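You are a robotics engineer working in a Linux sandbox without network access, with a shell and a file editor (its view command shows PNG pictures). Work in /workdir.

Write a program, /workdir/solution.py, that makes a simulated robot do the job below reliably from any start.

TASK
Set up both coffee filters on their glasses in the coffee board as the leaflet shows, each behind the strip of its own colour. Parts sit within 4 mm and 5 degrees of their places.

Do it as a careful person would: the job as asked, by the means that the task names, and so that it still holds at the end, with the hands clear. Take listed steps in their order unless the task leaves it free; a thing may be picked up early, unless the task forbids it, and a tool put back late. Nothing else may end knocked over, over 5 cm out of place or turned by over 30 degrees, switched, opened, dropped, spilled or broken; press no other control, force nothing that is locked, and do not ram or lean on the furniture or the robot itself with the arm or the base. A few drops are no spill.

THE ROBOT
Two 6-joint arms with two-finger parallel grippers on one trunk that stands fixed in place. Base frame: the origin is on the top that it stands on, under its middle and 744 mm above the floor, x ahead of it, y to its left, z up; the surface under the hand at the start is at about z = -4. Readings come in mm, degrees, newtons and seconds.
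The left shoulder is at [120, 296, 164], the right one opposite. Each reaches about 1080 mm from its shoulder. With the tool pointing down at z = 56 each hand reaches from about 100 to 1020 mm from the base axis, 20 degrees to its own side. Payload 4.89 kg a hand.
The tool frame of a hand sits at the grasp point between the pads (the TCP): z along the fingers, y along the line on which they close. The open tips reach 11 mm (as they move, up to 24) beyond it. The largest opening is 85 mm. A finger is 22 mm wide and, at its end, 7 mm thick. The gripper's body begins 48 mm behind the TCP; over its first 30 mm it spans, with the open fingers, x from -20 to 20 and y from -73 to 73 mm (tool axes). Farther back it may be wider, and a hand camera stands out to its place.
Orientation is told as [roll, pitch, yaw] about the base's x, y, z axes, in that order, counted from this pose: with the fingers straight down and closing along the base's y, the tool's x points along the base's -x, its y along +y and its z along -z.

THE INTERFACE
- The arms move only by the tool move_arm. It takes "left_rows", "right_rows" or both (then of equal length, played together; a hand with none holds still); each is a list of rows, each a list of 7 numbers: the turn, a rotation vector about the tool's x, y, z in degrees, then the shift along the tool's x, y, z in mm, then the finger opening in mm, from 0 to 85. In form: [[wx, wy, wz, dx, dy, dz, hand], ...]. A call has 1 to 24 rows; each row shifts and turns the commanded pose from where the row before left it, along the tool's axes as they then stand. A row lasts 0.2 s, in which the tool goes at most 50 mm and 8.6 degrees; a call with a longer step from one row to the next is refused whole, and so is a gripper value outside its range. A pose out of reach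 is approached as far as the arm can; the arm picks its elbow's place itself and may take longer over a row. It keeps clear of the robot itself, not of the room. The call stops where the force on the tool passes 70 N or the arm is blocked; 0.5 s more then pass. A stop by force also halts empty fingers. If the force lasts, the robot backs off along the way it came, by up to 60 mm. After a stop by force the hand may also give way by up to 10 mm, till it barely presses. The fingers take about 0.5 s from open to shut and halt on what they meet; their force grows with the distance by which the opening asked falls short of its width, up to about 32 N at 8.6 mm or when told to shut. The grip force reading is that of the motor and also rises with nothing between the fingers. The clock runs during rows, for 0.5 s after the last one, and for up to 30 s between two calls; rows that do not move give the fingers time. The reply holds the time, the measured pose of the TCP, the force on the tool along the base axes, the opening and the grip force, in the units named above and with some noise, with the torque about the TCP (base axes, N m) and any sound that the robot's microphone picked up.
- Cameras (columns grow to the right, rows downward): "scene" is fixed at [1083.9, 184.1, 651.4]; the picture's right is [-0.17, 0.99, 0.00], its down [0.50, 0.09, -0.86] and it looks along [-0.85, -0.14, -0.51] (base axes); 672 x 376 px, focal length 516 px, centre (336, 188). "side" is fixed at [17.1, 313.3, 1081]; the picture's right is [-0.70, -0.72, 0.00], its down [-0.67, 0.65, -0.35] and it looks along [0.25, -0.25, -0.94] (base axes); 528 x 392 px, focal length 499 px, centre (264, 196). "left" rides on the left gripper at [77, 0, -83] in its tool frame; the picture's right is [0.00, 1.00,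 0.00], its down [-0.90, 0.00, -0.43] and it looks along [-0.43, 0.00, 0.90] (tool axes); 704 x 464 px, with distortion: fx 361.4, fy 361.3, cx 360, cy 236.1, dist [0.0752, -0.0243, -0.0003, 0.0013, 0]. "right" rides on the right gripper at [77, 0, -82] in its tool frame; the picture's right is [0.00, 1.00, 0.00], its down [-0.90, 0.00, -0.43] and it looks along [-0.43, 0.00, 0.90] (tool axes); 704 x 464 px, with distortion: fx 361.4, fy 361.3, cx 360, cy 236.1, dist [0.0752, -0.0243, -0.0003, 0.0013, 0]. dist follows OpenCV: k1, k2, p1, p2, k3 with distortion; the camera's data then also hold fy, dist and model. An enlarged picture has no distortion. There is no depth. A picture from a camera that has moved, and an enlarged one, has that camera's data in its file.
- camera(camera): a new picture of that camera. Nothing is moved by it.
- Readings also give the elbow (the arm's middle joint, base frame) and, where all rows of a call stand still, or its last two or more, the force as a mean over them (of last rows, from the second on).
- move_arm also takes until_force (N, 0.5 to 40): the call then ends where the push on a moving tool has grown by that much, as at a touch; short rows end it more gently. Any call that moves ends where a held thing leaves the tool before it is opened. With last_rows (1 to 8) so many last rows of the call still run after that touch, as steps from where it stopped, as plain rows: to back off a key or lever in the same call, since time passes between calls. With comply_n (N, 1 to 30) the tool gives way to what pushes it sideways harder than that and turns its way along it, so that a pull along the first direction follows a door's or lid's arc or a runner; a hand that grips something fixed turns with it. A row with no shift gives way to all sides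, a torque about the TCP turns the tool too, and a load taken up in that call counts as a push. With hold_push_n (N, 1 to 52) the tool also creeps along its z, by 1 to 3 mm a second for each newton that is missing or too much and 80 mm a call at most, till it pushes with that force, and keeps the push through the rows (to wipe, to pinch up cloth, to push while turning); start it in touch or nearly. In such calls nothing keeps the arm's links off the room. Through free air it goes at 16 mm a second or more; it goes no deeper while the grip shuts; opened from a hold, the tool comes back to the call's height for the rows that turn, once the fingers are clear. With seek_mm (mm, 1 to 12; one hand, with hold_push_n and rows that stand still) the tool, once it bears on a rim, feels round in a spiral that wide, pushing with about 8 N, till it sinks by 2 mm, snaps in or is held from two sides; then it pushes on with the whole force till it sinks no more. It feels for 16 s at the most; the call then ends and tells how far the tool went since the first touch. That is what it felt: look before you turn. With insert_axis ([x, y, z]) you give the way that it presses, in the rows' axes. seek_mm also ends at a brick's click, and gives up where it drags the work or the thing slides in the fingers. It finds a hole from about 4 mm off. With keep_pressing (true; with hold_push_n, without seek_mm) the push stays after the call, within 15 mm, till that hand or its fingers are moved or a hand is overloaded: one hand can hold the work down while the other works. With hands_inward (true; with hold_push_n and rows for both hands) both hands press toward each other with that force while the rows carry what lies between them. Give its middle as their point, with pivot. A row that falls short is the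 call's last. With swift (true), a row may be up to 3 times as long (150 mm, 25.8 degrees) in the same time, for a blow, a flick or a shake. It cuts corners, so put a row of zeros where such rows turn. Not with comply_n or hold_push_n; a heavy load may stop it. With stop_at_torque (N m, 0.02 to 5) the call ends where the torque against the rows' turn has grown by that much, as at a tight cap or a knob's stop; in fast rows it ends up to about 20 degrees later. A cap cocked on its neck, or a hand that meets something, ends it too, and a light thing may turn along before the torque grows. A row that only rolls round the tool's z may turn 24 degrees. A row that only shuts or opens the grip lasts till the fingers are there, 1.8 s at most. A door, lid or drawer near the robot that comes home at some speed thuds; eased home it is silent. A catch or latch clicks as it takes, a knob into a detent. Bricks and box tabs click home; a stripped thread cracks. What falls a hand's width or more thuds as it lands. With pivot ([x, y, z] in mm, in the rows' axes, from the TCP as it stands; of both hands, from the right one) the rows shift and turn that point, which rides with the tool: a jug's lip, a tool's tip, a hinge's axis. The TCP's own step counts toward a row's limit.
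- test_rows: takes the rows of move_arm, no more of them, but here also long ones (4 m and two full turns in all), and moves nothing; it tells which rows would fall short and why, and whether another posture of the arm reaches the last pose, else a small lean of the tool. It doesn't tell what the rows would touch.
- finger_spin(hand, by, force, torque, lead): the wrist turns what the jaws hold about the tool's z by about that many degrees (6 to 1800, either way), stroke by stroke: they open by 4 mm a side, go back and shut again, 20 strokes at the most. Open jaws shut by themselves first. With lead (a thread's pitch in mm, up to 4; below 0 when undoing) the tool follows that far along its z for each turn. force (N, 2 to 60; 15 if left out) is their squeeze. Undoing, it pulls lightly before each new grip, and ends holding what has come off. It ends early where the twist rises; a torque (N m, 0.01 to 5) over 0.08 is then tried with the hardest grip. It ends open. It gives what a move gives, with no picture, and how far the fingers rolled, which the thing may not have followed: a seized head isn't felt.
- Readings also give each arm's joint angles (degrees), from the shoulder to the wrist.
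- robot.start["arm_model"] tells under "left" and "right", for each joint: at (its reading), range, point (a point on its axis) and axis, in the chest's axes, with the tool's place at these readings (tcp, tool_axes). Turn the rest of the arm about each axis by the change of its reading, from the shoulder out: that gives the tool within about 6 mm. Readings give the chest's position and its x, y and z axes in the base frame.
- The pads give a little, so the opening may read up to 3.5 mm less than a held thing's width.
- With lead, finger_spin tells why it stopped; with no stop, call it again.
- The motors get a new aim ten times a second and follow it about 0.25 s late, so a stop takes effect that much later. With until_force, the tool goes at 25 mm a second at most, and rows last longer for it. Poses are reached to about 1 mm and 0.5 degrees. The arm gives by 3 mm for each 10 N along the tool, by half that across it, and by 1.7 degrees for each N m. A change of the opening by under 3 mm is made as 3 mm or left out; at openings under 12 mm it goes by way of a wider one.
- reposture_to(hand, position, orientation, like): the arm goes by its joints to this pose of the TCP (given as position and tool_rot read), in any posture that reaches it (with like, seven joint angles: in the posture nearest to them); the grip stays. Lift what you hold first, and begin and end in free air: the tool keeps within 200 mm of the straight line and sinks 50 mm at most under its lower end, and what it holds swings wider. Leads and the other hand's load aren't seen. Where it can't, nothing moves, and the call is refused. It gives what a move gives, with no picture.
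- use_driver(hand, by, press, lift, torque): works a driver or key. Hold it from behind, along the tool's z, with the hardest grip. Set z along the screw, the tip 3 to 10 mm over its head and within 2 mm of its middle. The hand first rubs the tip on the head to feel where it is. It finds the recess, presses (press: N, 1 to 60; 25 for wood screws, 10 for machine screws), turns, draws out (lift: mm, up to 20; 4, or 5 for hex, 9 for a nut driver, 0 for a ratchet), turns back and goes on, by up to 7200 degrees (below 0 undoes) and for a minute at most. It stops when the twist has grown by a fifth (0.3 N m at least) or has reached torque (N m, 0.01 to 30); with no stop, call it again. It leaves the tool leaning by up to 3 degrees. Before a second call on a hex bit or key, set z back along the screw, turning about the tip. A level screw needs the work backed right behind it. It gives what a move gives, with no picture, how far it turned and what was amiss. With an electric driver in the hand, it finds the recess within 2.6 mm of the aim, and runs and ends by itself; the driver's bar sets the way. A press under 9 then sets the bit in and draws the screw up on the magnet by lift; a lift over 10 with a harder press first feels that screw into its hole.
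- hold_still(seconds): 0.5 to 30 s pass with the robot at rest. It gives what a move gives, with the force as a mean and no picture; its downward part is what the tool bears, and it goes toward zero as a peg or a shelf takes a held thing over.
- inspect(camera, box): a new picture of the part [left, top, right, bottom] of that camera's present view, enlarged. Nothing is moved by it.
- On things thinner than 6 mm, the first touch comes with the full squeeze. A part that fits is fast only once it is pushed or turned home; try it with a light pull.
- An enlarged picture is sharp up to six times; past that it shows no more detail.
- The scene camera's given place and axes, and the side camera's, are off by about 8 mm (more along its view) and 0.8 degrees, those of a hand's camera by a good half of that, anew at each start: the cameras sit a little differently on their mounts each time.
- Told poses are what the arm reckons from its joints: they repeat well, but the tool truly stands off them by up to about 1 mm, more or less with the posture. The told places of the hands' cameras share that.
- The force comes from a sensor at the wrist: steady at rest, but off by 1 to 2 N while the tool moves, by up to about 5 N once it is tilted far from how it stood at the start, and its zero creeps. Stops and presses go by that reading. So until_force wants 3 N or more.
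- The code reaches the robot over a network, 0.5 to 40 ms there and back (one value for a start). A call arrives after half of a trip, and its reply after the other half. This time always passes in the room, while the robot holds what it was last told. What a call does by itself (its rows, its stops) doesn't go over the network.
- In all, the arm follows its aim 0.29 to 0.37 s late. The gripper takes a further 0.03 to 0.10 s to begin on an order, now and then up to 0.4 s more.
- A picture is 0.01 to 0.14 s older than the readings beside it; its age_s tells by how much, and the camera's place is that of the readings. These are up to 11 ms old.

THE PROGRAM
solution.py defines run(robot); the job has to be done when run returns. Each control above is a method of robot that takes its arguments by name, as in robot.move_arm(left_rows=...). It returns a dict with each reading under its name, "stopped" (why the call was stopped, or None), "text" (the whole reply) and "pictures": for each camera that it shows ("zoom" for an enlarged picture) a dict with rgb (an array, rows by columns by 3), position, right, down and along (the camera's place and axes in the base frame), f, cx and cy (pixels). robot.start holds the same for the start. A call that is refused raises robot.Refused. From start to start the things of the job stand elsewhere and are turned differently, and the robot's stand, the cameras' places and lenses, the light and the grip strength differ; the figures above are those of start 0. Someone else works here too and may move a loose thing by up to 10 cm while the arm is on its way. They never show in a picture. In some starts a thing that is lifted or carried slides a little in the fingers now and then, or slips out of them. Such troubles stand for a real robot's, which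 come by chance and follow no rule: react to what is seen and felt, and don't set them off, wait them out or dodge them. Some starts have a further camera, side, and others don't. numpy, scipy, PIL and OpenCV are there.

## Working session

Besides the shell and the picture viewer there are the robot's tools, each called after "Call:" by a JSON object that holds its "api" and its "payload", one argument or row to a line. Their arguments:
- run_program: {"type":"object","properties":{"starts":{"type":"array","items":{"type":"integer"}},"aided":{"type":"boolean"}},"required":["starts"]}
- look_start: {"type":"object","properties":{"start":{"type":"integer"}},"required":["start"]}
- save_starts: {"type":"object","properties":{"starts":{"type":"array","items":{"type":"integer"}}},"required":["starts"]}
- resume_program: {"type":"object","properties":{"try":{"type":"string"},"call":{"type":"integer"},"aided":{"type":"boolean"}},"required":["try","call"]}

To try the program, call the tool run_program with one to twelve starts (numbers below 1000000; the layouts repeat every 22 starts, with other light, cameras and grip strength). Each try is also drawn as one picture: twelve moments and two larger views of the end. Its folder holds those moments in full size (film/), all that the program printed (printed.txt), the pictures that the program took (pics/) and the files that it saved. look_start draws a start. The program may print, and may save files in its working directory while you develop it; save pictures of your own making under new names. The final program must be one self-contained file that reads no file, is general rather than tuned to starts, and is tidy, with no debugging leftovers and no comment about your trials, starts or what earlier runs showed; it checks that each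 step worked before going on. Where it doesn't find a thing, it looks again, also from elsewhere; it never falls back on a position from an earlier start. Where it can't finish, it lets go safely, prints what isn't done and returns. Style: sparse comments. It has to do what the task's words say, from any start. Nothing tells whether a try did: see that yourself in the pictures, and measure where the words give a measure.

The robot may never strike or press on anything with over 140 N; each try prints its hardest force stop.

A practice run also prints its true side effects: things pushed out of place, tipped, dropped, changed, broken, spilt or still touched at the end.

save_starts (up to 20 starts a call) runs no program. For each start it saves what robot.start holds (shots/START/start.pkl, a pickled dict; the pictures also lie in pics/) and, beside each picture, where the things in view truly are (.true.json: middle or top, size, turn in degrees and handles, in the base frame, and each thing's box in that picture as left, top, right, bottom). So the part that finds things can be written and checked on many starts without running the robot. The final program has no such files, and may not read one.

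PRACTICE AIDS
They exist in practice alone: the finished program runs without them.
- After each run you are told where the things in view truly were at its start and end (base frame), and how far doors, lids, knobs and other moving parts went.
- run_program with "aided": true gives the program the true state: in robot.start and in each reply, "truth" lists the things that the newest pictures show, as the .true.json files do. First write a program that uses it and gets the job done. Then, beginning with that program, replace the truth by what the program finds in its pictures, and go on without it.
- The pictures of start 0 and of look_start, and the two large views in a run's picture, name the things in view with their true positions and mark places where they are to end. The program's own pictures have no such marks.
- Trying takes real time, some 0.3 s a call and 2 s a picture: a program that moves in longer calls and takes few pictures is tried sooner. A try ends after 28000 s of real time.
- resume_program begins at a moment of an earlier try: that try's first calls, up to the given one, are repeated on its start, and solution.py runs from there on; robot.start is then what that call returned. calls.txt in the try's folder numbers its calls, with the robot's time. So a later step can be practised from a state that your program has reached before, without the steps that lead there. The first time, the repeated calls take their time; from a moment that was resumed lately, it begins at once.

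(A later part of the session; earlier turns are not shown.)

```bash
cd /workdir && cat src/30_view.py src/40_room.py src/50_outline.py src/52_detect.py
```

```text
# ---------------------------------------------------------------- pictures

CONTRASTS = np.array([[0.33, 1.2, 0.4], [0.34, -1.2, 0.4], [0.33, 0.0, -0.8]], np.float32)
FAINT = 0.006  # a slope that is as likely grain as an edge


class View:
    """A picture and its camera. The mount (shift, turn, change of focal length) corrects the told camera."""

    def __init__(self, picture, mount, blockers):
        self.mount, self.blockers = mount, blockers
        self.told_place = np.array(picture["position"], float)
        self.told_axes = np.array([picture[key] for key in ("right", "down", "along")], float).T
        self.focal = np.array([picture["f"], picture.get("fy", picture["f"])], float)
        self.centre = np.array([picture["cx"], picture["cy"]], float) - 0.5
        self.dist = np.array(picture.get("dist", np.zeros(5)), float)
        self.rgb = np.asarray(picture["rgb"], np.uint8)
        self.tensors = {}

    @property
    def place(self):
        return self.told_place + self.told_axes @ self.mount[:3]

    @property
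    def axes(self):
        return self.told_axes @ cv2.Rodrigues(np.radians(self.mount[3:6]))[0]

    def project(self, points):
        local = (np.asarray(points, float) - self.place) @ self.axes
        depth = np.maximum(local[..., 2], 1.0)
        x, y = local[..., 0] / depth, local[..., 1] / depth
        k1, k2, p1, p2, k3 = self.dist
        r2 = x * x + y * y
        gain = 1 + r2 * (k1 + r2 * (k2 + r2 * k3))
        bent = np.stack([x * gain + 2 * p1 * x * y + p2 * (r2 + 2 * x * x),
                         y * gain + 2 * p2 * x * y + p1 * (r2 + 2 * y * y)], -1)
        return np.where(r2[..., None] < 2.5, bent, -9) * self.focal * (1 + self.mount[6]) + self.centre

    def from_tool(self, place, axes):
        """The same picture in the tool's frame, in which the camera has this place and these axes."""
        view = copy.copy(self)
        view.robot_depth, view.table_tone = self.robot_depth, self.table_tone
        view.told_place, view.told_axes = place, axes
        return view

    def scale(self, point):
        """Pixels per mm at a point."""
        return self.focal[0] / max((point - self.told_place) @ self.told_axes[:, 2], 1.0)

    def sees(self, points, border=3):
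        """Which points lie in the picture and are not hidden by the robot."""
        points = np.asarray(points, float)
        pixels = self.project(points)
        inside = ((pixels > border) & (pixels < np.array(self.rgb.shape[1::-1]) - 1 - border)).all(-1)
        return inside & (sample(self.robot_depth, pixels, cv2.INTER_NEAREST) > length(points - self.place))

    @cached_property
    def robot_depth(self):
        depth = np.full(self.rgb.shape[:2], 1e5, np.float32)
        for corners in sorted(self.blockers, key=lambda c: -length(c.mean(0) - self.place)):
            local = (corners - self.place) @ self.axes
            if local[:, 2].max() > 20 and not ((local.min(0) < 0) & (local.max(0) > 0)).all():
                flat = local[:, :2] / np.maximum(local[:, 2:], 10)
                flat *= 1 + self.dist[0] * np.minimum(length(flat), 0.85)[:, None] ** 2
                hull = cv2.convexHull((flat * self.focal + self.centre).astype(np.int32))
                cv2.fillConvexPoly(depth, hull, float(length(local.mean(0))))
        return depth

    @cached_property
    def tones(self):
        """Redness, blueness and brightness of each pixel, as logarithms."""
        red, green, blue = cv2.split(np.log(cv2.GaussianBlur(self.rgb.astype(np.float32), (0, 0), 0.8) + 6))
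        return cv2.merge([red - green, blue - green, green])

    @cached_property
    def table_tone(self):
        """The commonest green among the places where the table may be."""
        spots = grid(np.arange(-100, 600, 6), np.arange(-650, 650, 6), [0])
        tones = sample(self.tones, self.project(spots[self.sees(spots)]))
        tones = np.vstack([tones, self.tones[::40, ::40].reshape(-1, 3)])
        weights = np.clip(-0.02 - tones[:, 0], 0.002, 0.1) * (tones[:, 1] < 0.02) * (tones[:, 2] > 3.8)
        counts, reds, blues = np.histogram2d(*tones[:, :2].T, 60, [[-0.9, 0.3]] * 2, weights=weights)
        i, j = np.unravel_index(ndimage.gaussian_filter(counts, 1.5).argmax(), counts.shape)
        off = length(tones[:, :2] - [reds[i] + 0.01, blues[j] + 0.01])
        return np.median(tones[off <= max(0.08, off.min())], 0)

    @cached_property
    def contrasts(self):
        return np.sqrt((self.rgb + np.float32(6)) / np.exp(self.table_tone[2])) @ CONTRASTS

    def slopes(self, blur):
        if blur not in self.tensors:
            self.tensors[blur] = edge_tensor(self.contrasts, blur)
        return self.tensors[blur]

    def tone(self, points):
        """The tones at points, counted from the table's."""
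        return sample(self.tones, self.project(points)) - self.table_tone


def edge_tensor(image, blur):
    """The colour gradient's structure tensor: its trace, and its direction as a doubled angle."""
    image = cv2.GaussianBlur(image, (0, 0), blur)
    dx, dy = (cv2.Sobel(image, -1, k, 1 - k, scale=blur / 8) for k in (1, 0))
    xx, yy, xy = (sum(cv2.split(product)) for product in (dx * dx, dy * dy, dx * dy))
    return cv2.merge([xx + yy, xx - yy, 2 * xy])


def sample(image, pixels, how=cv2.INTER_LINEAR):
    flat = np.asarray(pixels, np.float32).reshape(-1, 2)
    padded = np.zeros((len(flat) // 1024 + 1, 1024, 2), np.float32)
    padded.reshape(-1, 2)[:len(flat)] = flat
    values = cv2.remap(image, padded, None, how, borderMode=cv2.BORDER_REPLICATE)
    return values.reshape(-1, *image.shape[2:])[:len(flat)].reshape(pixels.shape[:-1] + image.shape[2:])


def is_table(tone):
    red, blue, bright = np.moveaxis(tone, -1, 0)
    return (red > -0.16) & (red + 0.35 * blue < 0.09) & (blue > -0.2) & (blue < 0.14) & (bright > -0.8)


def is_wood(tone):
    red, blue, bright = np.moveaxis(tone, -1, 0)
    return (red + 0.4 * blue > 0.33) & (blue > -0.55) & (bright > -1.15) & (bright < 0.3)


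def is_paper(tone):
    red, blue, bright = np.moveaxis(tone, -1, 0)
    return (red + 0.35 * blue > 0.12) & (red < 0.42) & (bright > -0.3)


# ---------------------------------------------------------------- the room

def climb(score, start, steps, rounds=6):
    """Pattern search; the score takes many candidates at once."""
    best, steps = np.array(start, float), np.array(steps, float)
    moves = grid(*[(0, -1, 1) if step else (0,) for step in steps])
    for _ in range(rounds):
        for _ in range(10):
            scores = score(best + moves * steps)
            best += moves[scores.argmax()] * steps
            if scores.argmax() == 0:
                break
        steps *= 0.6
    return best, scores.max()


def find_table(views, level):
    """The table top as an upright frame at its middle, and its half sizes."""
    step = 12
    axis = np.arange(-1320, 1321, step)
    cells = grid(axis, axis, [level])
    green, other = np.zeros((2, len(cells)))
    for view in views:
        steep = unit(view.place - cells)[:, 2]
        weight = view.sees(cells) * (steep > 0.25) * np.minimum(1, 600 * steep / length(view.place - cells))
        table = is_table(view.tone(cells))
        green, other = np.maximum(green, weight * table), np.maximum(other, weight * ~table)
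    votes = (np.where(green > 0.3 * other, 1.0, -0.5 * (other > 0)) - 0.01).reshape(len(axis), -1)
    best = -np.inf, None, None
    for yaw in np.arange(-45.0, 45.0):
        turned = ndimage.rotate(votes, -yaw, reshape=False, order=1)
        spans = [slice(len(axis) // 2 - 30, len(axis) // 2 + 30)] * 2
        for k in (0, 1) * 3:
            sums = np.cumsum(np.r_[0, turned[:, spans[1]].sum(1) if k == 0 else turned[spans[0]].sum(0)])
            end = max(1, (sums - np.minimum.accumulate(sums)).argmax())
            spans[k] = slice(sums[:end].argmin(), end)
        total = turned[tuple(spans)].sum()
        if total > best[0]:
            best = total, yaw, np.array([[axis[span.start], axis[span.stop - 1]] for span in spans])
    _, yaw, limits = best
    return np.r_[from_frame([0, 0, level, yaw], np.r_[limits.mean(1), 0]), yaw], (np.ptp(limits, axis=1) + step) / 2


def board_likeness(view, frames):
    """How well a picture shows wood, two bright strips and table all round at each of these frames."""
    frames = frames[:, None]
    wood = grid([-118, -100, -20, 0, 20, 100, 118], [-48, -20, 20, 48], [BOARD[2]])
    strips = grid([-83, -65, -47, 47, 65, 83], [STRIP_Y - 2, STRIP_Y + 2], [BOARD[2]])
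    around = np.vstack([grid(np.linspace(-110, 110, 6), [-72, 72], [11]), grid([-142, 142], [-40, 0, 40], [11])])
    wood, strips, around = (from_frame(frames, points) for points in (wood, strips, around))
    tones = view.tone(wood)
    lift = view.tone(strips)[..., 2] - np.median(tones[..., 2], axis=1)[:, None]
    return (0.5 * (is_wood(tones) & view.sees(wood)).mean(1) + 0.3 * np.clip(lift / 0.45, 0, 1).mean(1)
            + 0.2 * is_table(view.tone(around)).mean(1))


def find_board(view, level):
    """The board's rough frame, with the strips on its -y side, or None."""
    step = 4
    offsets = spaced(1.6 * (view.place[2] - level), step)
    cells = grid(view.place[0] + offsets, view.place[1] + offsets, [level + BOARD[2]])
    wood = (is_wood(view.tone(cells)) & view.sees(cells)).reshape(len(offsets), -1)
    labels, _ = ndimage.label(ndimage.binary_opening(ndimage.binary_closing(wood), iterations=2))
    shares = np.bincount(labels.ravel()) * step ** 2 / (4 * BOARD[0] * BOARD[1])
    best = None, 0.6
    for label in np.flatnonzero((shares > 0.2) & (shares < 2.2)):
        middle = cells[labels.ravel() == label].mean(0)
        frames = grid(*[spaced(40, 10)] * 2, [level], np.arange(0, 360, 8)) + np.r_[middle[:2], 0, 0]
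        for frame in frames[np.argsort(-board_likeness(view, frames))[:4]]:
            found = climb(lambda many: board_likeness(view, many), frame, [6, 6, 0, 4], 4)
            best = max(best, found, key=lambda pair: pair[1])
    return best[0]


def find_leaflet(views, board):
    """The frame at the middle of the leaflet's front edge, from its outline against the table."""
    def on_sheet(xs, heights):
        return np.array([[x, z * np.tan(LEAFLET_LEAN), z] for x in xs for z in heights])

    across, heights = np.linspace(-200, 200, 9), [8, 20, 50, 90, 140, 200, 250]
    sheet = on_sheet(across, heights)
    beside = np.vstack([on_sheet([-235, -220, 220, 235], heights[:4]), grid(across, [-8, -22], [0])])

    def likeness(frames):
        inner, outer = from_frame(frames[:, None], sheet), from_frame(frames[:, None], beside)
        total = np.zeros(len(frames))
        for view in views:
            tones = view.tone(inner)
            votes = (view.sees(inner) * (0.5 * is_paper(tones) - 1.5 * is_table(tones))).sum(1)
            tones = view.tone(outer)
            votes += (view.sees(outer) * (0.7 * is_table(tones) - 1.0 * is_paper(tones))).sum(1)
            total += votes * min(1.0, 600 / length(view.place - board[:3]))
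        return total

    guesses = grid(np.arange(-240, 241, 30), np.arange(90, 400, 20), [0], np.arange(-36, 37, 9))
    frames = np.c_[from_frame(board, guesses[:, :3]), board[3] + guesses[:, 3]]
    found = [climb(likeness, frame, [12, 12, 0, 4], 4) for frame in frames[np.argsort(-likeness(frames))[:4]]]
    return max(found, key=lambda pair: pair[1])[0]


# ---------------------------------------------------------------- outlines

# Circular edges (radius, height, face): face is 1 where the edge bounds an upper face, -1 for a lower one.
# The first is the rim by which the part is located.
CIRCLES = {GLASS: [(28.9, 74.5, 1), (26.4, 74.5, 1)],
           PLATE: [(39.9, 20.7, 1), (38.2, 20.7, 1), (28.1, 17.7, 1)],
           CHAMBER: [(23.7, 52.3, 1), (27.3, 54.3, 1), (25.7, 0.5, -1)],
           PRESS: [(22.9, 3.5, 1), (5.7, 31.0, 1)],
           LID: [(29.3, 7.0, 1), (7.8, 25.0, 1), (7.5, 15.0, -1)]}
# Walls (radius and height below, radius and height above).
WALLS = {GLASS: (25.5, 0, 28.6, 73), PLATE: (39.5, 10, 39.7, 21), CHAMBER: (26.2, 0, 26.2, 52),
         PRESS: (5.8, 18, 5.8, 31), LID: (7.9, 15, 7.9, 25)}
BOARD_SUPPORT = 0.42  # the least share of its edges that a picture has to bear out
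COMPASS = heading(np.arange(0.0, 360, 10))


def rim_height(kind):
    return CIRCLES[kind][0][1]


def rim_of(part):
    return part.foot + rim_height(part.kind) * part.axis


def part_outline(kind, feet, axes, eye, spacing=3.0):
    """Edge points, their tangents and whether they face the eye, for many poses of a part."""
    feet, axes = np.broadcast_arrays(np.atleast_2d(feet), axes)
    high = np.sum((eye - feet) * axes, 1)[:, None]
    toward = eye - feet - high * axes + 1e-6
    out = length(toward)[:, None]
    points, tangents, shown = [], [], []
    for radius, height, face in CIRCLES[kind]:
        angles = np.linspace(0, 360, int(2 * np.pi * radius / spacing), endpoint=False)
        ring = radius * heading(angles) + height * UP
        points.append(np.broadcast_to(ring, (len(feet), *ring.shape)))
        tangents.append(np.broadcast_to(heading(angles + 90), points[-1].shape))
        shown.append((face * (high - height) > 0) | (ring[:, 0] * out > radius ** 2) | (kind is GLASS))
    r0, h0, r1, h1 = WALLS[kind]
    shares = np.linspace(0.1, 0.9, int((h1 - h0) / spacing / 1.5) + 1)[:, None]
    for side in (-1, 1):
        limb = heading(side * np.degrees(np.arccos(np.minimum(r1 / out, 1))))
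        points.append((r0 + (r1 - r0) * shares) * limb + (h0 + (h1 - h0) * shares) * UP)
        tangents.append(np.broadcast_to(unit((r1 - r0) * limb + (h1 - h0) * UP), points[-1].shape))
        shown.append(np.broadcast_to(np.clip(2 * (out - r1) / np.hypot(out, high), 0, 1), points[-1].shape[:2]))
    points, tangents, shown = (np.concatenate(column, 1) for column in (points, tangents, shown))
    for radius, height, _ in CIRCLES[kind] * (kind is not GLASS):
        t = (height - points[..., 2]) / (high - points[..., 2] + 1e-6)
        crossing = np.hypot(points[..., 0] + t * (out - points[..., 0]), points[..., 1] * (1 - t))
        shown = shown * ~((t > 0) & (t < 1) & (crossing < radius - 0.5) & (abs(height - points[..., 2]) > 5))
    frames = np.stack([unit(toward), np.cross(axes, unit(toward)), axes], 1)
    return feet[:, None] + points @ frames, tangents @ frames, shown


def board_outline(frames, eye):
    def rectangle(middle, half, sides=range(4)):
        for k in sides:
            normal, tangent = heading(90.0 * k), heading(90.0 * k + 90)
            for offset in np.arange(3 - half[1 - k % 2], half[1 - k % 2] - 2, 4):
                yield middle + half[k % 2] * normal + offset * tangent, tangent

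    local = into_frame(frames[0], eye)
    edges = [*rectangle(BOARD[2] * UP, BOARD),
             *rectangle(0 * UP, BOARD, [k for k in range(4) if local @ heading(90.0 * k) > BOARD[k % 2] + 20])]
    for x in (-RECESS_X, RECESS_X):
        edges += rectangle(np.array([x, STRIP_Y, BOARD[2]]), STRIP)
        edges += [([x, 0, BOARD[2]] + RECESS_RADIUS * heading(a), heading(a + 90)) for a in np.arange(0.0, 360, 8)]
    points, tangents = np.array(edges).swapaxes(0, 1)
    return (from_frame(frames[:, None], points), from_frame(frames[:, None] * [0, 0, 0, 1], tangents),
            np.ones((len(frames), len(points))))


def edge_match(view, outline, blur):
    """For each outline: how strong the edges under it are, which share of it they bear out, which share is seen."""
    points, tangents, shown = outline
    pixels = view.project(points)
    dx, dy = np.moveaxis(unit(view.project(points + tangents) - pixels), -1, 0)
    trace, cosine, sine = np.moveaxis(sample(view.slopes(blur), pixels), -1, 0)
    across = (cosine * (dy * dy - dx * dx) - 2 * sine * dx * dy) / (trace + FAINT ** 2)
    agreement = np.maximum(across, 0) ** 3
    seen = shown * view.sees(points)
    total = np.maximum(seen.sum(1), 0.3 * shown.sum(1))
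    return ((seen * agreement * trace ** 0.3).sum(1) / total, (seen * agreement).sum(1) / total,
            seen.sum(1) / shown.sum(1))


def sight_frame(view, point, radius):
    """Steps that move a thing's outline by about a pixel: two across the line of sight and one along it."""
    ray = point - view.place
    right = unit(np.cross(view.axes[:, 1], ray))
    return np.array([right, np.cross(unit(ray), right), ray / radius]) / view.scale(point)


def fit_outline(view, kind, posed, guesses, blur, tries=2):
    """Fits a part's outline; posed turns shifts of about a pixel each into feet and axes."""
    def match(shifts, blur=0.8, spacing=3.0):
        return edge_match(view, part_outline(kind, *posed(shifts), view.place, spacing), blur)

    def refined(start):
        if blur > 2:
            start, _ = climb(lambda shifts: match(shifts, blur, 6.0)[0], start, [blur] * len(start), 2)
        return climb(lambda shifts: match(shifts)[0], start, [min(blur, 1.6)] * len(start), 6)

    rough = np.concatenate([match(some, blur, 6.0)[0] for some in np.array_split(guesses, len(guesses) // 2000 + 1)])
    best, _ = max(map(refined, guesses[np.argsort(-rough)[:tries]]), key=lambda pair: pair[1])
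    feet, axes = np.broadcast_arrays(*posed(best[None]))
    return Part(kind, feet[0], axis=axes[0], support=match(best[None])[1][0])


def fit_part(view, kind, foot, reach):
    """Fits an upright part within reach of a guess."""
    rim = foot + rim_height(kind) * UP
    steps, scale = sight_frame(view, rim, kind.radius), view.scale(rim)
    limits = np.array([reach + 2, reach + 2, 0.04 * kind.radius]) * scale
    blur = 0.8 if reach * scale < 9 else 1.6
    offsets = spaced(reach * scale, 1.8 * blur)
    return fit_outline(view, kind, lambda shifts: (foot + np.clip(shifts, -limits, limits) @ steps, UP),
                       grid(offsets, offsets, [0]), blur)


def fit_board(view, frame, reach):
    """Fits the board near a guess. Gives its frame and the share of its edges that the picture bears out."""
    steps, scale = np.eye(4), view.scale(frame[:3])
    steps[:3, :3] = sight_frame(view, frame[:3] + BOARD[2] * UP, 100.0)
    steps[3] *= 0.6 / scale
    best = np.zeros(4)
    for blur, stride, rounds in ((4.0, reach * scale / 3, 3), (1.6, 2.0, 2), (0.8, 0.8, 5)):
        def score(shifts):
            return edge_match(view, board_outline(frame + shifts @ steps, view.place), blur)[0]

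        best, _ = climb(score, best, [stride] * 4, rounds)
    frame = frame + best @ steps
    _, support, seen = edge_match(view, board_outline(frame[None], view.place), 0.8)
    return frame, support[0] * (seen[0] > 0.4)


def find_rings(view, level):
    """Where a picture shows a ring like the rim of a part that stands at this level: (kind, foot) pairs."""
    eye, size = view.place, 800
    height = eye[2] - level
    step = height / 330
    offsets = (np.arange(0, size, 8) + 3.5 - size / 2) * step
    coarse = view.project(grid(eye[0] + offsets, eye[1] + offsets, [level])).reshape(size // 8, -1, 2)
    trace, cosine, sine = cv2.split(edge_tensor(sample(view.contrasts, cv2.resize(coarse, (size, size))), 0.9))
    for kind in KINDS:
        radius, rim, _ = CIRCLES[kind][0]
        if height < rim + 70:
            continue
        pitch = step * (height - rim) / height
        span = int(radius / pitch) + 3
        rows, columns = np.mgrid[-span:span + 1, -span:span + 1]
        ring = np.exp(-(np.hypot(rows, columns) - radius / pitch) ** 2 / 1.5)
        ring = ring / ring.sum() * np.exp(2j * np.arctan2(rows, columns))
        score = sum(cv2.filter2D(term / (trace + FAINT ** 2), -1, kernel)
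                    for term, kernel in ((cosine, ring.real), (sine, ring.imag)))
        for cell in np.argwhere((score > 0.3) & (score == cv2.dilate(score, np.ones((span, span))))):
            yield kind, np.r_[eye[:2] + (cell - size / 2) * pitch, level]


def ring_tones(view, foot, radii, height):
    """The tones that are to be seen on circles round an upright part's axis."""
    points = foot + np.multiply.outer(radii, COMPASS).reshape(-1, 3) + height * UP
    seen = view.sees(points)
    return view.tone(points[seen] if seen.any() else points)


def metal_tones(view, kind, foot):
    radii, height = {PLATE: ((14, 22, 33), 14), CHAMBER: ((25.3, 26.2), 54.5), PRESS: ((11, 15, 19), 3),
                     LID: ((16, 21, 26), 10)}[kind]
    return ring_tones(view, foot, radii, height)


def colour_of(tones):
    return "gold" if np.percentile(tones[:, 0] - tones[:, 1], 70) > 0.3 else "silver"


def looks_like(view, kind, foot):
    """A glass has a dark rim, a chamber a dark inside and a lid a dark knob; plates and presses are all metal."""
    def brightness(radii, height, share=50):
        return np.percentile(ring_tones(view, foot, radii, height)[:, 2], share)

    if kind is GLASS:
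        inner, *rim, outer = view.tone(foot + np.multiply.outer([23, 27, 28.5, 32], COMPASS) + 74.5 * UP)[..., 2]
        red, blue, bright = np.median(ring_tones(view, foot, (6, 14, 20), 74.5), 0)
        return (np.median(np.minimum(inner, outer) - np.minimum(*rim)) > 0.1 and bright > -0.8
                and np.hypot(red, blue) < 0.16)
    metal = metal_tones(view, kind, foot)
    dull = np.percentile(metal[:, 2], 25)
    if kind is CHAMBER:
        return brightness((4, 10, 15, 20), 52, 80) < min(-0.8, dull - 0.5)
    if is_table(metal).mean() > 0.4 or dull < -1.4 or is_table(ring_tones(view, foot, [kind.radius + 8], 5)).mean() < 0.2:
        return False
    return (brightness((2, 4.5), kind.height - 4) < dull - 0.2) == (kind is LID)


def in_view(view, part):
    """The share of an upright part's rim that a picture takes in."""
    return view.sees(rim_of(part) + part.kind.radius * COMPASS).mean() * (unit(view.place - rim_of(part))[2] > 0.35)


def overlap(view, one, another):
    apart = length(np.cross(rim_of(another) - rim_of(one), unit(view.place - rim_of(one))))
    return apart < 0.6 * (one.kind.radius + another.kind.radius)


def find_parts(view, level, allowed):
    """The parts that a picture shows standing at this level, at places that are allowed."""
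    found = []
    for kind, foot in find_rings(view, level):
        if in_view(view, Part(kind, foot)) > 0.55 and allowed(Part(kind, foot)) and looks_like(view, kind, foot):
            part = fit_part(view, kind, foot, 2.5)
            if part.support > 0.55 and looks_like(view, kind, part.foot):
                part.colour = "" if kind is GLASS else colour_of(metal_tones(view, kind, part.foot))
                found.append(part)
    return [part for part in found if not any(one.support > part.support and overlap(view, one, part) for one in found)]
```

```bash
cd /workdir && cat src/54_imprint.py src/56_survey.py src/60_space.py src/65_eyes.py
```

```text
class Imprint:
    """How a part looks between the fingers, so that a slide can be measured later. All in the tool's frame."""

    # Besides the rims: sieves and lower edges (radii from and to, height, degrees to either side of the camera).
    BANDS = {GLASS: [(24.5, 26.5, 0, 55)], PLATE: [(0, 17, 12.5, 180)], CHAMBER: [(24.7, 26.7, 0.5, 55)],
             PRESS: [(8, 21, 2.5, 180)], LID: []}

    def __init__(self, view, part):
        bands = [(radius - 1.8, radius + 1, height, 180) for radius, height, face in CIRCLES[part.kind] if face > 0]
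        points = np.vstack([radius * heading(spaced(span, 30 / radius)) + height * UP
                            for low, high, height, span in bands + self.BANDS[part.kind]
                            for radius in np.arange(high, low, -0.35)])
        across = unit(np.cross(part.axis, view.place - part.foot))
        points = part.foot + points @ [np.cross(across, part.axis), across, part.axis]
        weights = length(self.edges(view, points, 0.8)) ** 2 * view.sees(points) + 1e-9
        self.points = np.random.default_rng(0).choice(points, 1200, p=weights / weights.sum())
        self.looks = {blur: self.edges(view, self.points, blur) for blur in (0.8, 2.4)}
        self.part, self.shift = part, np.zeros(4)

    @staticmethod
    def edges(view, points, blur):
        tensor = sample(view.slopes(blur), view.project(points))
        return tensor[..., 1:] / (tensor[..., :1] + 4 * FAINT ** 2) ** 0.85

    def follow(self, view):
        """The part as it lies now, and how well that matches the picture."""
        part, rim, seen = self.part, rim_of(self.part), view.sees(self.points)
        steps, scale = sight_frame(view, rim, part.kind.radius), view.scale(rim)
        steps[:2] = np.array([[0, 1, 0], 1.6 * part.axis]) / scale
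        turn = 1.4 / (part.kind.radius * scale)

        def moved(points, shifts):
            turns = Rotation.from_rotvec(shifts[:, 3:] * [0, -turn, 0]).as_matrix()
            return (points - rim) @ turns + (rim + shifts[:, :3] @ steps)[:, None]

        def match(shifts, blur=0.8, count=None):
            before, now = self.looks[blur][seen][:count], self.edges(view, moved(self.points[seen][:count], shifts), blur)
            return np.sum(before * now, (1, 2)) / np.sqrt(np.sum(before ** 2) * np.sum(now ** 2, (1, 2)) + 1e-9)

        # A greater change has to match clearly better to be believed.
        best, likeness = climb(match, self.shift, [2, 1, 0, 0], 5)
        for far in (False, True):
            guesses = best[None]
            if far and likeness < 0.8:
                guesses = grid([best[0], -part.foot[1] * scale], spaced(14 * scale, 3), spaced(12, 4), spaced(0.9 / turn, 4))
                rough = np.concatenate([match(some, 2.4, 150) for some in np.array_split(guesses, 20)])
                guesses = guesses[np.argsort(-rough)[:5]]
            for shift, better in (climb(match, guess, [2] * 4, 7) for guess in guesses):
                if better > likeness + 0.05:
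                    best, likeness = shift, better
        self.shift = best
        foot, top = moved(np.array([part.foot, part.foot + part.axis]), best[None])[0]
        return Part(part.kind, foot, part.colour, top - foot), likeness


class Survey:
    """Places the marks that were sighted, and learns from them how the hands' cameras sit and how high the table is."""

    def __init__(self):
        self.state = np.zeros(15)
        self.spread = np.array([4, 4, 6, 0.45, 0.45, 0.45, 0.004] * 2 + [8.0])
        self.mounts = {"left": self.state[:7], "right": self.state[7:14]}
        self.marks, self.sightings = {}, []

    @property
    def level(self):
        return self.state[14]

    def add(self, key, hand, view, point, height, depth_error):
        """Notes a sighting of a mark that lies at a known height over the table."""
        local = (point - view.place) @ view.axes / [1, 1, 1 + view.mount[6]]
        number = self.marks.setdefault(key, len(self.sightings))
        self.sightings.append([number, hand == "right", view.told_place, view.told_axes, local, height, depth_error])

    def solve(self, state, table, weights=1.0):
        """The marks' places, and how far each sighting is off them in units of its error."""
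        numbers, right, places, axes, local, heights, depth_errors = table
        mounts = state[:14].reshape(2, 7)[right.astype(int)]
        local = Rotation.from_rotvec(mounts[:, 3:6], degrees=True).apply(local * (1 + mounts[:, 6:] * UP))
        points = places + np.einsum("nij,nj->ni", axes, local + mounts[:, :3]) - (state[14] + heights)[:, None] * UP
        rays = np.einsum("nij,nj->ni", axes, unit(local))
        along, distances = rays[:, :, None] * rays[:, None], length(local)[:, None, None]
        trust = (np.eye(3) - along) / np.hypot(0.45, distances / 700) + along / (distances * depth_errors[:, None, None])
        pull = (trust @ trust)[:, :2] * np.reshape(weights, (-1, 1, 1))
        matrices, sums = np.tile(1e-9 * np.eye(2), (len(points), 1, 1)), np.zeros((len(points), 2, 1))
        np.add.at(matrices, numbers, pull[..., :2])
        np.add.at(sums, numbers, pull @ points[..., None])
        spots = np.linalg.solve(matrices, sums)[..., 0]
        points[:, :2] -= spots[numbers]
        return spots, np.einsum("nij,nj->ni", trust, points)

    def adjust(self, fresh=0):
        """Gives each mark's x and y. One of the fresh sightings that disagrees shows that its mark has moved."""
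        table = [np.array(column) for column in zip(*self.sightings)]

        def errors(scaled):
            off = self.solve(scaled * self.spread, table)[1]
            return np.r_[(off / (1 + length(off)[:, None] ** 2 / 4) ** 0.25).ravel(), scaled]

        result = optimize.least_squares(errors, self.state / self.spread, method="lm", ftol=1e-4)
        self.state[:] = result.x * self.spread
        numbers, off = table[0], length(self.solve(self.state, table)[1])
        for k in range(len(numbers) - fresh, len(numbers)):
            if off[numbers == numbers[k]][-2:].max() > 5:
                self.marks = {key: k if number == numbers[k] else number for key, number in self.marks.items()}
                self.sightings[k][0] = numbers[k] = k
        # The arm's own error changes with its posture, so the latest sightings count most.
        ages = np.triu(numbers[:, None] == numbers, 1).sum(1)
        spots, _ = self.solve(self.state, table, 0.25 ** ages)
        return {key: spots[number] for key, number in self.marks.items()}


# ---------------------------------------------------------------- keeping clear

def to_capsules(points, capsules):
    a, b, radii = (np.array(column, float) for column in zip(*capsules))
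    along = b - a
    squares = np.sum(along * along, 1)
    reach = points @ along.T - np.sum(a * along, 1)
    t = np.clip(reach / squares, 0, 1)
    to_ends = np.sum(points * points, -1)[..., None] - 2 * points @ a.T + np.sum(a * a, 1)
    return (np.sqrt(np.maximum(to_ends - 2 * t * reach + t * t * squares, 0)) - radii).min(-1)


def to_box(points, frame, half):
    beyond = abs(into_frame(frame, points)) - half
    return length(np.maximum(beyond, 0)) + np.minimum(beyond.max(-1), 0)


def to_posts(points, posts):
    """Distance to upright cylinders (x, y, top, radius)."""
    x, y, top, radius = np.array(posts).T
    out = np.hypot(points[..., :1] - x, points[..., 1:2] - y) - radius
    over = points[..., 2:] - top
    return (np.hypot(np.maximum(out, 0), np.maximum(over, 0)) + np.minimum(np.maximum(out, over), 0)).min(-1)


def part_spheres(part):
    """Spheres on the outline of a part, in the frame that the part is given in."""
    kind, turn = part.kind, Rotation.align_vectors([part.axis], [UP])[0]
    ring = (kind.radius - 3) * heading(np.arange(0.0, 360, 45))
    heights = (4,) if kind in (PRESS, LID) else np.linspace(4, kind.height - 4, 3)
    centres = part.foot + turn.apply(np.vstack([ring + height * UP for height in heights]))
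    return np.c_[centres, np.full(len(centres), 4.0)]


def arm_spheres(hand, poses, gap, load=None):
    """Centres (pose, sphere, xyz), radii and names of the spheres that fill an arm; its links; its joints' slack."""
    links, slack = solve_arm(hand, poses)
    centres, radii, names = [], [], []
    for name, (a, b, radius) in links.items():
        count = 9 if name.endswith("arm") else 4
        centres.append(np.linspace(a, b, count, axis=1))
        radii += [radius] * count
        names += [name.split()[0]] * count
    spheres = hand_spheres(gap) if load is None else np.vstack([hand_spheres(gap), part_spheres(load)])
    centres.append(poses[:, None, :3] + spheres[:, :3] @ tool_axes(poses).transpose(0, 2, 1))
    names += ["gripper" if radius > 11 else "finger" for radius in spheres[:, 3]]
    return np.concatenate(centres, 1), np.r_[radii, spheres[:, 3]], np.array(names), links, slack


def travel(a, b):
    return length((b - a) * [1, 1, 1, 1.5, 4])


def unwound(hand, poses):
    """The same poses with the yaw counted the way round that the wrist can turn."""
    poses = np.array(poses, float)
    outward = bearing(poses[..., :3] - TOOL_LENGTH * tool_axes(poses)[..., 2] - shoulder(hand)) + 20 * SIDES[hand]
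    poses[..., 3] = outward + wrap(poses[..., 3] - outward)
    return poses


class Space:
    """What is known of the room, and how an arm gets through it."""

    def __init__(self):
        self.level = 0.0
        self.walls, self.parts = [], []
        self.stacks = {"silver": [], "gold": []}
        self.loads = {}  # the part that a hand holds, in its tool's frame
        self.table = self.table_half = self.board = self.leaflet = None
        self.unknown_height = LEAFLET[2] + 20  # of whatever has not been seen yet
        self.random = np.random.default_rng(0)

    def placed(self):
        return sum(self.stacks.values(), [])

    def loose(self, kind, colour=None):
        return [part for part in self.parts
                if part.kind is kind and part not in self.placed() and (colour is None or part.colour in ("", colour))]

    def exposed(self):
        """The upright parts whose rims nothing covers."""
        covered = [below for stack in self.stacks.values() for k, below in enumerate(stack)
                   if any(above.kind is not PRESS for above in stack[k + 1:])]
        return [part for part in self.parts if part.upright and part not in covered]

    def set_walls(self):
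        """The table's end on the reader's left stands against a wall; till the board tells which, both may."""
        ends = [(heading(self.table[3] + 90 * k), self.table_half[k % 2]) for k in range(4)]
        if self.board is None:
            ends = sorted(ends, key=lambda end: -end[1])[:2]
        else:
            ends = [min(ends, key=lambda end: end[0] @ heading(self.board[3]))]
        self.walls = [(normal, normal @ self.table[:3] + half) for normal, half in ends]

    def on_table(self, points):
        """How far points lie inside the table's edges."""
        return (self.table_half - abs(into_frame(self.table, points)[..., :2])).min(-1)

    def to_leaflet(self, points):
        middle = np.r_[from_frame(self.leaflet, LEAFLET * [0, 0.5, 0.5]), self.leaflet[3]]
        before = into_frame(self.leaflet, points) @ [0, -np.cos(LEAFLET_LEAN), np.sin(LEAFLET_LEAN)]
        return np.maximum(to_box(points, middle, LEAFLET * [1, 0.5, 0.5]), before)

    def has_room_for(self, spots):
        """Whether a part could stand on the table at these spots, the other parts left aside."""
        posts = [POLE_FOOT] + [np.r_[shoulder(hand), 76] for hand in SIDES]
        free = (self.on_table(spots) > -30) & (to_posts(spots, posts) > 5)
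        if self.board is not None:
            free &= (to_box(spots, self.board, BOARD) > 8) & (self.to_leaflet(spots + 30 * UP) > -10)
        return free

    def to_things(self, points, skip=()):
        """Distance to all that stands on the table, less the margin that each thing is given."""
        posts = [POLE_FOOT + [0, 0, 4, 4]]
        for part in self.parts:
            if part not in skip:
                spheres = part_spheres(part)
                middle = spheres[:, :2].mean(0)
                top = max(spheres[:, 2].max() + 4, part.foot[2] + part.kind.height * part.axis[2])
                posts.append(np.r_[middle, top + 3, length(spheres[:, :2] - middle).max() + 6])
        room = [to_posts(points, posts), to_box(points, *POLE_BRACKET) - 6]
        room += [to_box(points, np.r_[shoulder(hand)[:2], 0, 0], FOOTPLATE) - 2 for hand in SIDES]
        if self.board is not None and "board" not in skip:
            room.append(to_box(points, self.board, BOARD) - 3)
        if self.leaflet is not None:
            room.append(self.to_leaflet(points) - 10)
        return np.min(room, 0)

    def clearance(self, hand, poses, gap, load=None, idle=None, skip=()):
        """For each pose, the room left beyond the margins: to walls, to the table's surroundings, to things on
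        the table, to the robot and to the joints' limits. idle is the pose of the other hand."""
        poses = np.atleast_2d(poses)
        if len(poses) > 200:
            return np.concatenate([self.clearance(hand, poses[i:i + 200], gap, load, idle, skip)
                                   for i in range(0, len(poses), 200)])
        centres, radii, names, links, slack = arm_spheres(hand, poses, gap, load)
        padded = radii + np.where(names == "finger", 8.0, 22.0)
        to_wall = np.min([offset - centres @ normal for normal, offset in self.walls], 0)
        walls = (to_wall - radii).min(1) - 20
        capsules = fixed_capsules()[-len(POLE):] + ([] if idle is None else arm_capsules(other(hand), idle))
        robot = [(to_capsules(centres, capsules) - padded).min(1)]

        outer = np.isin(names, ("wrist", "gripper", "finger"))
        centres, radii, padded, names = centres[:, outer], radii[outer], padded[outer], names[outer]
        # Furniture lines the wall, so near it the hands stay over the table.
        fence = self.on_table(centres) + np.clip(to_wall[:, outer] - 650, 110, 320) - radii
        over = centres[..., 2] - self.level - self.unknown_height - 4 + 1e3 * ("table" in skip) * (names == "finger")
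        things = np.minimum(self.to_things(centres, skip), over) - radii
        robot.append((to_capsules(centres, fixed_capsules()) - padded).min(1))
        for name in ("shoulder", "upper arm", "forearm"):
            a, b, radius = links[name]
            along, offsets = (b - a)[:, None], centres - a[:, None]
            t = np.clip(np.sum(offsets * along, -1) / np.sum(along * along, -1), 0, 1)
            room = length(offsets - t[..., None] * along) - radius - padded
            robot.append(room[:, (names != "wrist") | (name != "forearm")].min(1))
        return np.stack([walls, fence.min(1), things.min(1), np.min(robot, 0), 3 * slack], -1)

    def route(self, hand, start, goal, gap, load=None, idle=None):
        """Poses between which straight moves lead from start to goal."""
        start, goal = unwound(hand, [start, goal])
        at_start, at_goal = self.clearance(hand, [start, goal], gap, load, idle) - 1.5
        for wanted, slope in ((14.0, 0.1), (3.0, 0.01)):
            def free(a, b):
                poses = np.linspace(a, b, int(travel(a, b) / 12) + 2)
                for some in (poses[len(poses) // 8::max(1, len(poses) // 4)], poses):
                    need = np.minimum(at_start + slope * travel(some, start)[:, None],
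                                      at_goal + slope * travel(some, goal)[:, None])
                    if (self.clearance(hand, some, gap, load, idle) < np.minimum(need, wanted)).any():
                        return False
                return True

            path = self.plain_route(start, goal, free) or self.grown_route(hand, start, goal, free)
            if path:
                return path
        raise NoWay(f"the {hand} arm finds no clear way")

    @staticmethod
    def plain_route(start, goal, free):
        """Straight, or up, across and down."""
        if free(start, goal):
            return [start, goal]
        for rise in (0, 25, 55, 90, 140, 200):
            a, b = start.copy(), goal.copy()
            a[2] = b[2] = max(start[2], goal[2]) + rise
            if free(a, b) and free(start, a) and free(b, goal):
                return [start, a, b, goal]
        return None

    def grown_route(self, hand, start, goal, free):
        """Grows a random tree from each end till they meet, then cuts the corners."""
        trees = [[[start]], [[goal]]]

        def grow(tree, aim, limit):
            branch = tree[int(travel(np.array([b[-1] for b in tree]), aim).argmin())]
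            tip = branch[-1] + (aim - branch[-1]) * min(1.0, limit / (travel(branch[-1], aim) + 1e-6))
            if not free(branch[-1], tip):
                return None
            tree.append(branch + [tip])
            return tree[-1]

        for k in range(700):
            if k % 4 < 2:
                near = trees[k % 2][self.random.integers(len(trees[k % 2]))][-1]
                aim = near + self.random.normal([0, 0, 40, 0, 0], [50, 50, 40, 15, 6]) * self.random.uniform(0.3, 2)
            else:
                out, swing, z, roll, tilt = self.random.uniform([200, -140, 150, -140, -40], [700, 140, 600, 140, 40])
                aim = np.r_[shoulder(hand)[:2] + out * heading(swing)[:2], z, swing + roll, tilt]
            branch = grow(trees[k % 2], aim, 150)
            link = branch and grow(trees[1 - k % 2], branch[-1], np.inf)
            if link:
                path = branch + link[-2::-1]
                path = path[::-1] if k % 2 else path
                short = [0]
                while short[-1] < len(path) - 1:
                    short.append(next((j for j in range(len(path) - 1, short[-1] + 1, -1)
                                       if free(path[short[-1]], path[j])), short[-1] + 1))
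                return [path[j] for j in short]
        return None


# ---------------------------------------------------------------- looking

class Eyes:
    """Keeps the space up to date with what the cameras show."""

    def __init__(self, arms, space):
        self.arms, self.space, self.survey = arms, space, Survey()
        self.cameras, self.recesses, self.spots, self.imprints, self.views = {}, {}, {}, {}, []
        self.sighted, self.missed = [], []  # what the latest picture showed, and what it should have shown

    def view(self, camera, picture):
        arms = self.arms
        hulls = robot_hulls({hand: arms.pose(hand) for hand in SIDES}, {hand: arms.gap(hand) for hand in SIDES}, camera)
        for hand, load in self.space.loads.items():
            place, axes = arms.frame(hand)
            hulls.append(place + part_spheres(load)[:, :3] @ axes.T)
        return View(picture, self.survey.mounts.get(camera, np.zeros(7)), hulls)

    def picture(self, hand):
        return self.view(hand, self.arms.robot.camera(camera=hand)["pictures"][hand])

    def begin(self):
        space = self.space
        views = {camera: self.view(camera, picture) for camera, picture in self.arms.reading["pictures"].items()}
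        self.views = list(views.values())
        space.table, space.table_half = find_table(self.views, space.level)
        space.set_walls()
        for hand in SIDES:
            view, (place, axes) = views.get(hand) or self.picture(hand), self.arms.frame(hand)
            self.cameras[hand] = (view.told_place - place) @ axes, axes.T @ view.told_axes
            self.study(hand, view)

    def look(self, hand):
        view = self.picture(hand)
        if len(self.views) < 12:
            self.views.append(view)
        self.study(hand, view)
        return view

    def study(self, hand, view):
        space, count = self.space, len(self.survey.sightings)
        self.sighted, self.missed = [], []
        self.watch_board(hand, view)
        if space.board is not None and space.leaflet is None:
            self.locate_leaflet()
            space.set_walls()
        self.watch_parts(hand, view)
        if self.sighted:
            self.update(len(self.survey.sightings) - count)

    def update(self, fresh):
        space, spots = self.space, self.survey.adjust(fresh)
        for part in space.parts:
            part.foot = np.r_[spots.get(part, part.foot[:2]), part.foot[2] - space.level + self.survey.level]
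        space.level = self.survey.level
        if space.board is not None:
            a, b = spots[-RECESS_X], spots[RECESS_X]
            space.board = np.r_[(a + b) / 2, space.level, bearing(b - a)]
        self.spots = spots

    def locate_leaflet(self):
        self.space.leaflet = find_leaflet(self.views, self.space.board)

    def recess(self, colour):
        return self.spots[self.recesses[colour]]

    def watch_board(self, hand, view):
        space, support = self.space, 0
        tops = grid([-RECESS_X, RECESS_X], [0], [BOARD[2]])
        if space.board is not None and view.sees(from_frame(space.board, tops)).any():
            frame, support = fit_board(view, space.board, 10)
        if support < BOARD_SUPPORT:
            frame = find_board(view, space.level)
            if frame is None:
                return
            frame, support = fit_board(view, frame, 12)
            strips = from_frame(frame, tops[:, None] + grid(spaced(20, 5), [STRIP_Y], [0]))
            yellowness = np.median(view.tone(strips) @ [1, -1, 0], 1)
            if support < BOARD_SUPPORT + 0.1 or np.ptp(yellowness) < 0.2 or view.sees(strips).mean() < 0.8:
                return
            self.recesses = dict(zip(("silver", "gold"), tops[np.argsort(yellowness), 0]))
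            for key in (*tops[:, 0], *space.placed()):
                self.survey.marks.pop(key, None)
            for part in space.placed():
                part.foot[:2] = from_frame(frame, into_frame(space.board, part.foot))[:2]
            space.board = frame
        self.sighted.append("board")
        for top, point in zip(tops, from_frame(frame, tops)):
            if view.sees(point) or top[0] not in self.survey.marks:
                self.survey.add(top[0], hand, view, point, BOARD[2], 0.005)

    def watch_parts(self, hand, view):
        space, placed = self.space, self.space.placed()

        def note(part, seen):
            part.support = max(part.support, seen.support)
            self.sighted.append(part)
            self.survey.add(part, hand, view, rim_of(seen), rim_of(part)[2] - space.level, 0.025)

        def allowed(part):
            return space.has_room_for(part.foot) and not any(overlap(view, one, part) for one in placed)

        strangers = []
        for seen in find_parts(view, space.level, allowed):
            same = [part for part in space.loose(seen.kind) if part.upright and length(part.foot - seen.foot) < 40]
            if not same:
                same.append(Part(seen.kind, np.r_[seen.foot[:2], space.level]))
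                strangers += same
            same[0].colour = seen.colour
            note(same[0], seen)
        for part in space.exposed():
            # From straight above, a chamber's rim is lost among the circles of the plate under it.
            hazy = part.kind is CHAMBER and part in placed and unit(view.place - rim_of(part))[2] > 0.96
            if part not in self.sighted and in_view(view, part) > 0.55 and not hazy:
                seen = fit_part(view, part.kind, part.foot, 3.0)
                if seen.support > 0.5:
                    note(part, seen)
                else:
                    self.missed.append(part)
        moved = [part for new in strangers for part in space.loose(new.kind, new.colour)
                 if part in self.missed and length(part.foot - new.foot) < 130]
        space.parts[:] = [part for part in space.parts if part not in moved] + strangers

    def imprint(self, hand, view, part):
        """Remembers how a part looks between the open fingers, and gives it in the tool's frame."""
        camera_place, camera_axes = self.cameras[hand]
        axes = view.told_axes @ camera_axes.T
        load = Part(part.kind, camera_place + (part.foot - view.told_place) @ axes, part.colour, part.axis @ axes)
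        self.imprints[hand] = Imprint(view.from_tool(*self.cameras[hand]), load)
        return load

    def check_load(self, hand):
        """Measures how the held part lies in the fingers."""
        load, likeness = self.imprints[hand].follow(self.picture(hand).from_tool(*self.cameras[hand]))
        if likeness < 0.4:
            raise Trouble("it is not to be seen in the fingers")
        self.space.loads[hand] = load
        return load
```

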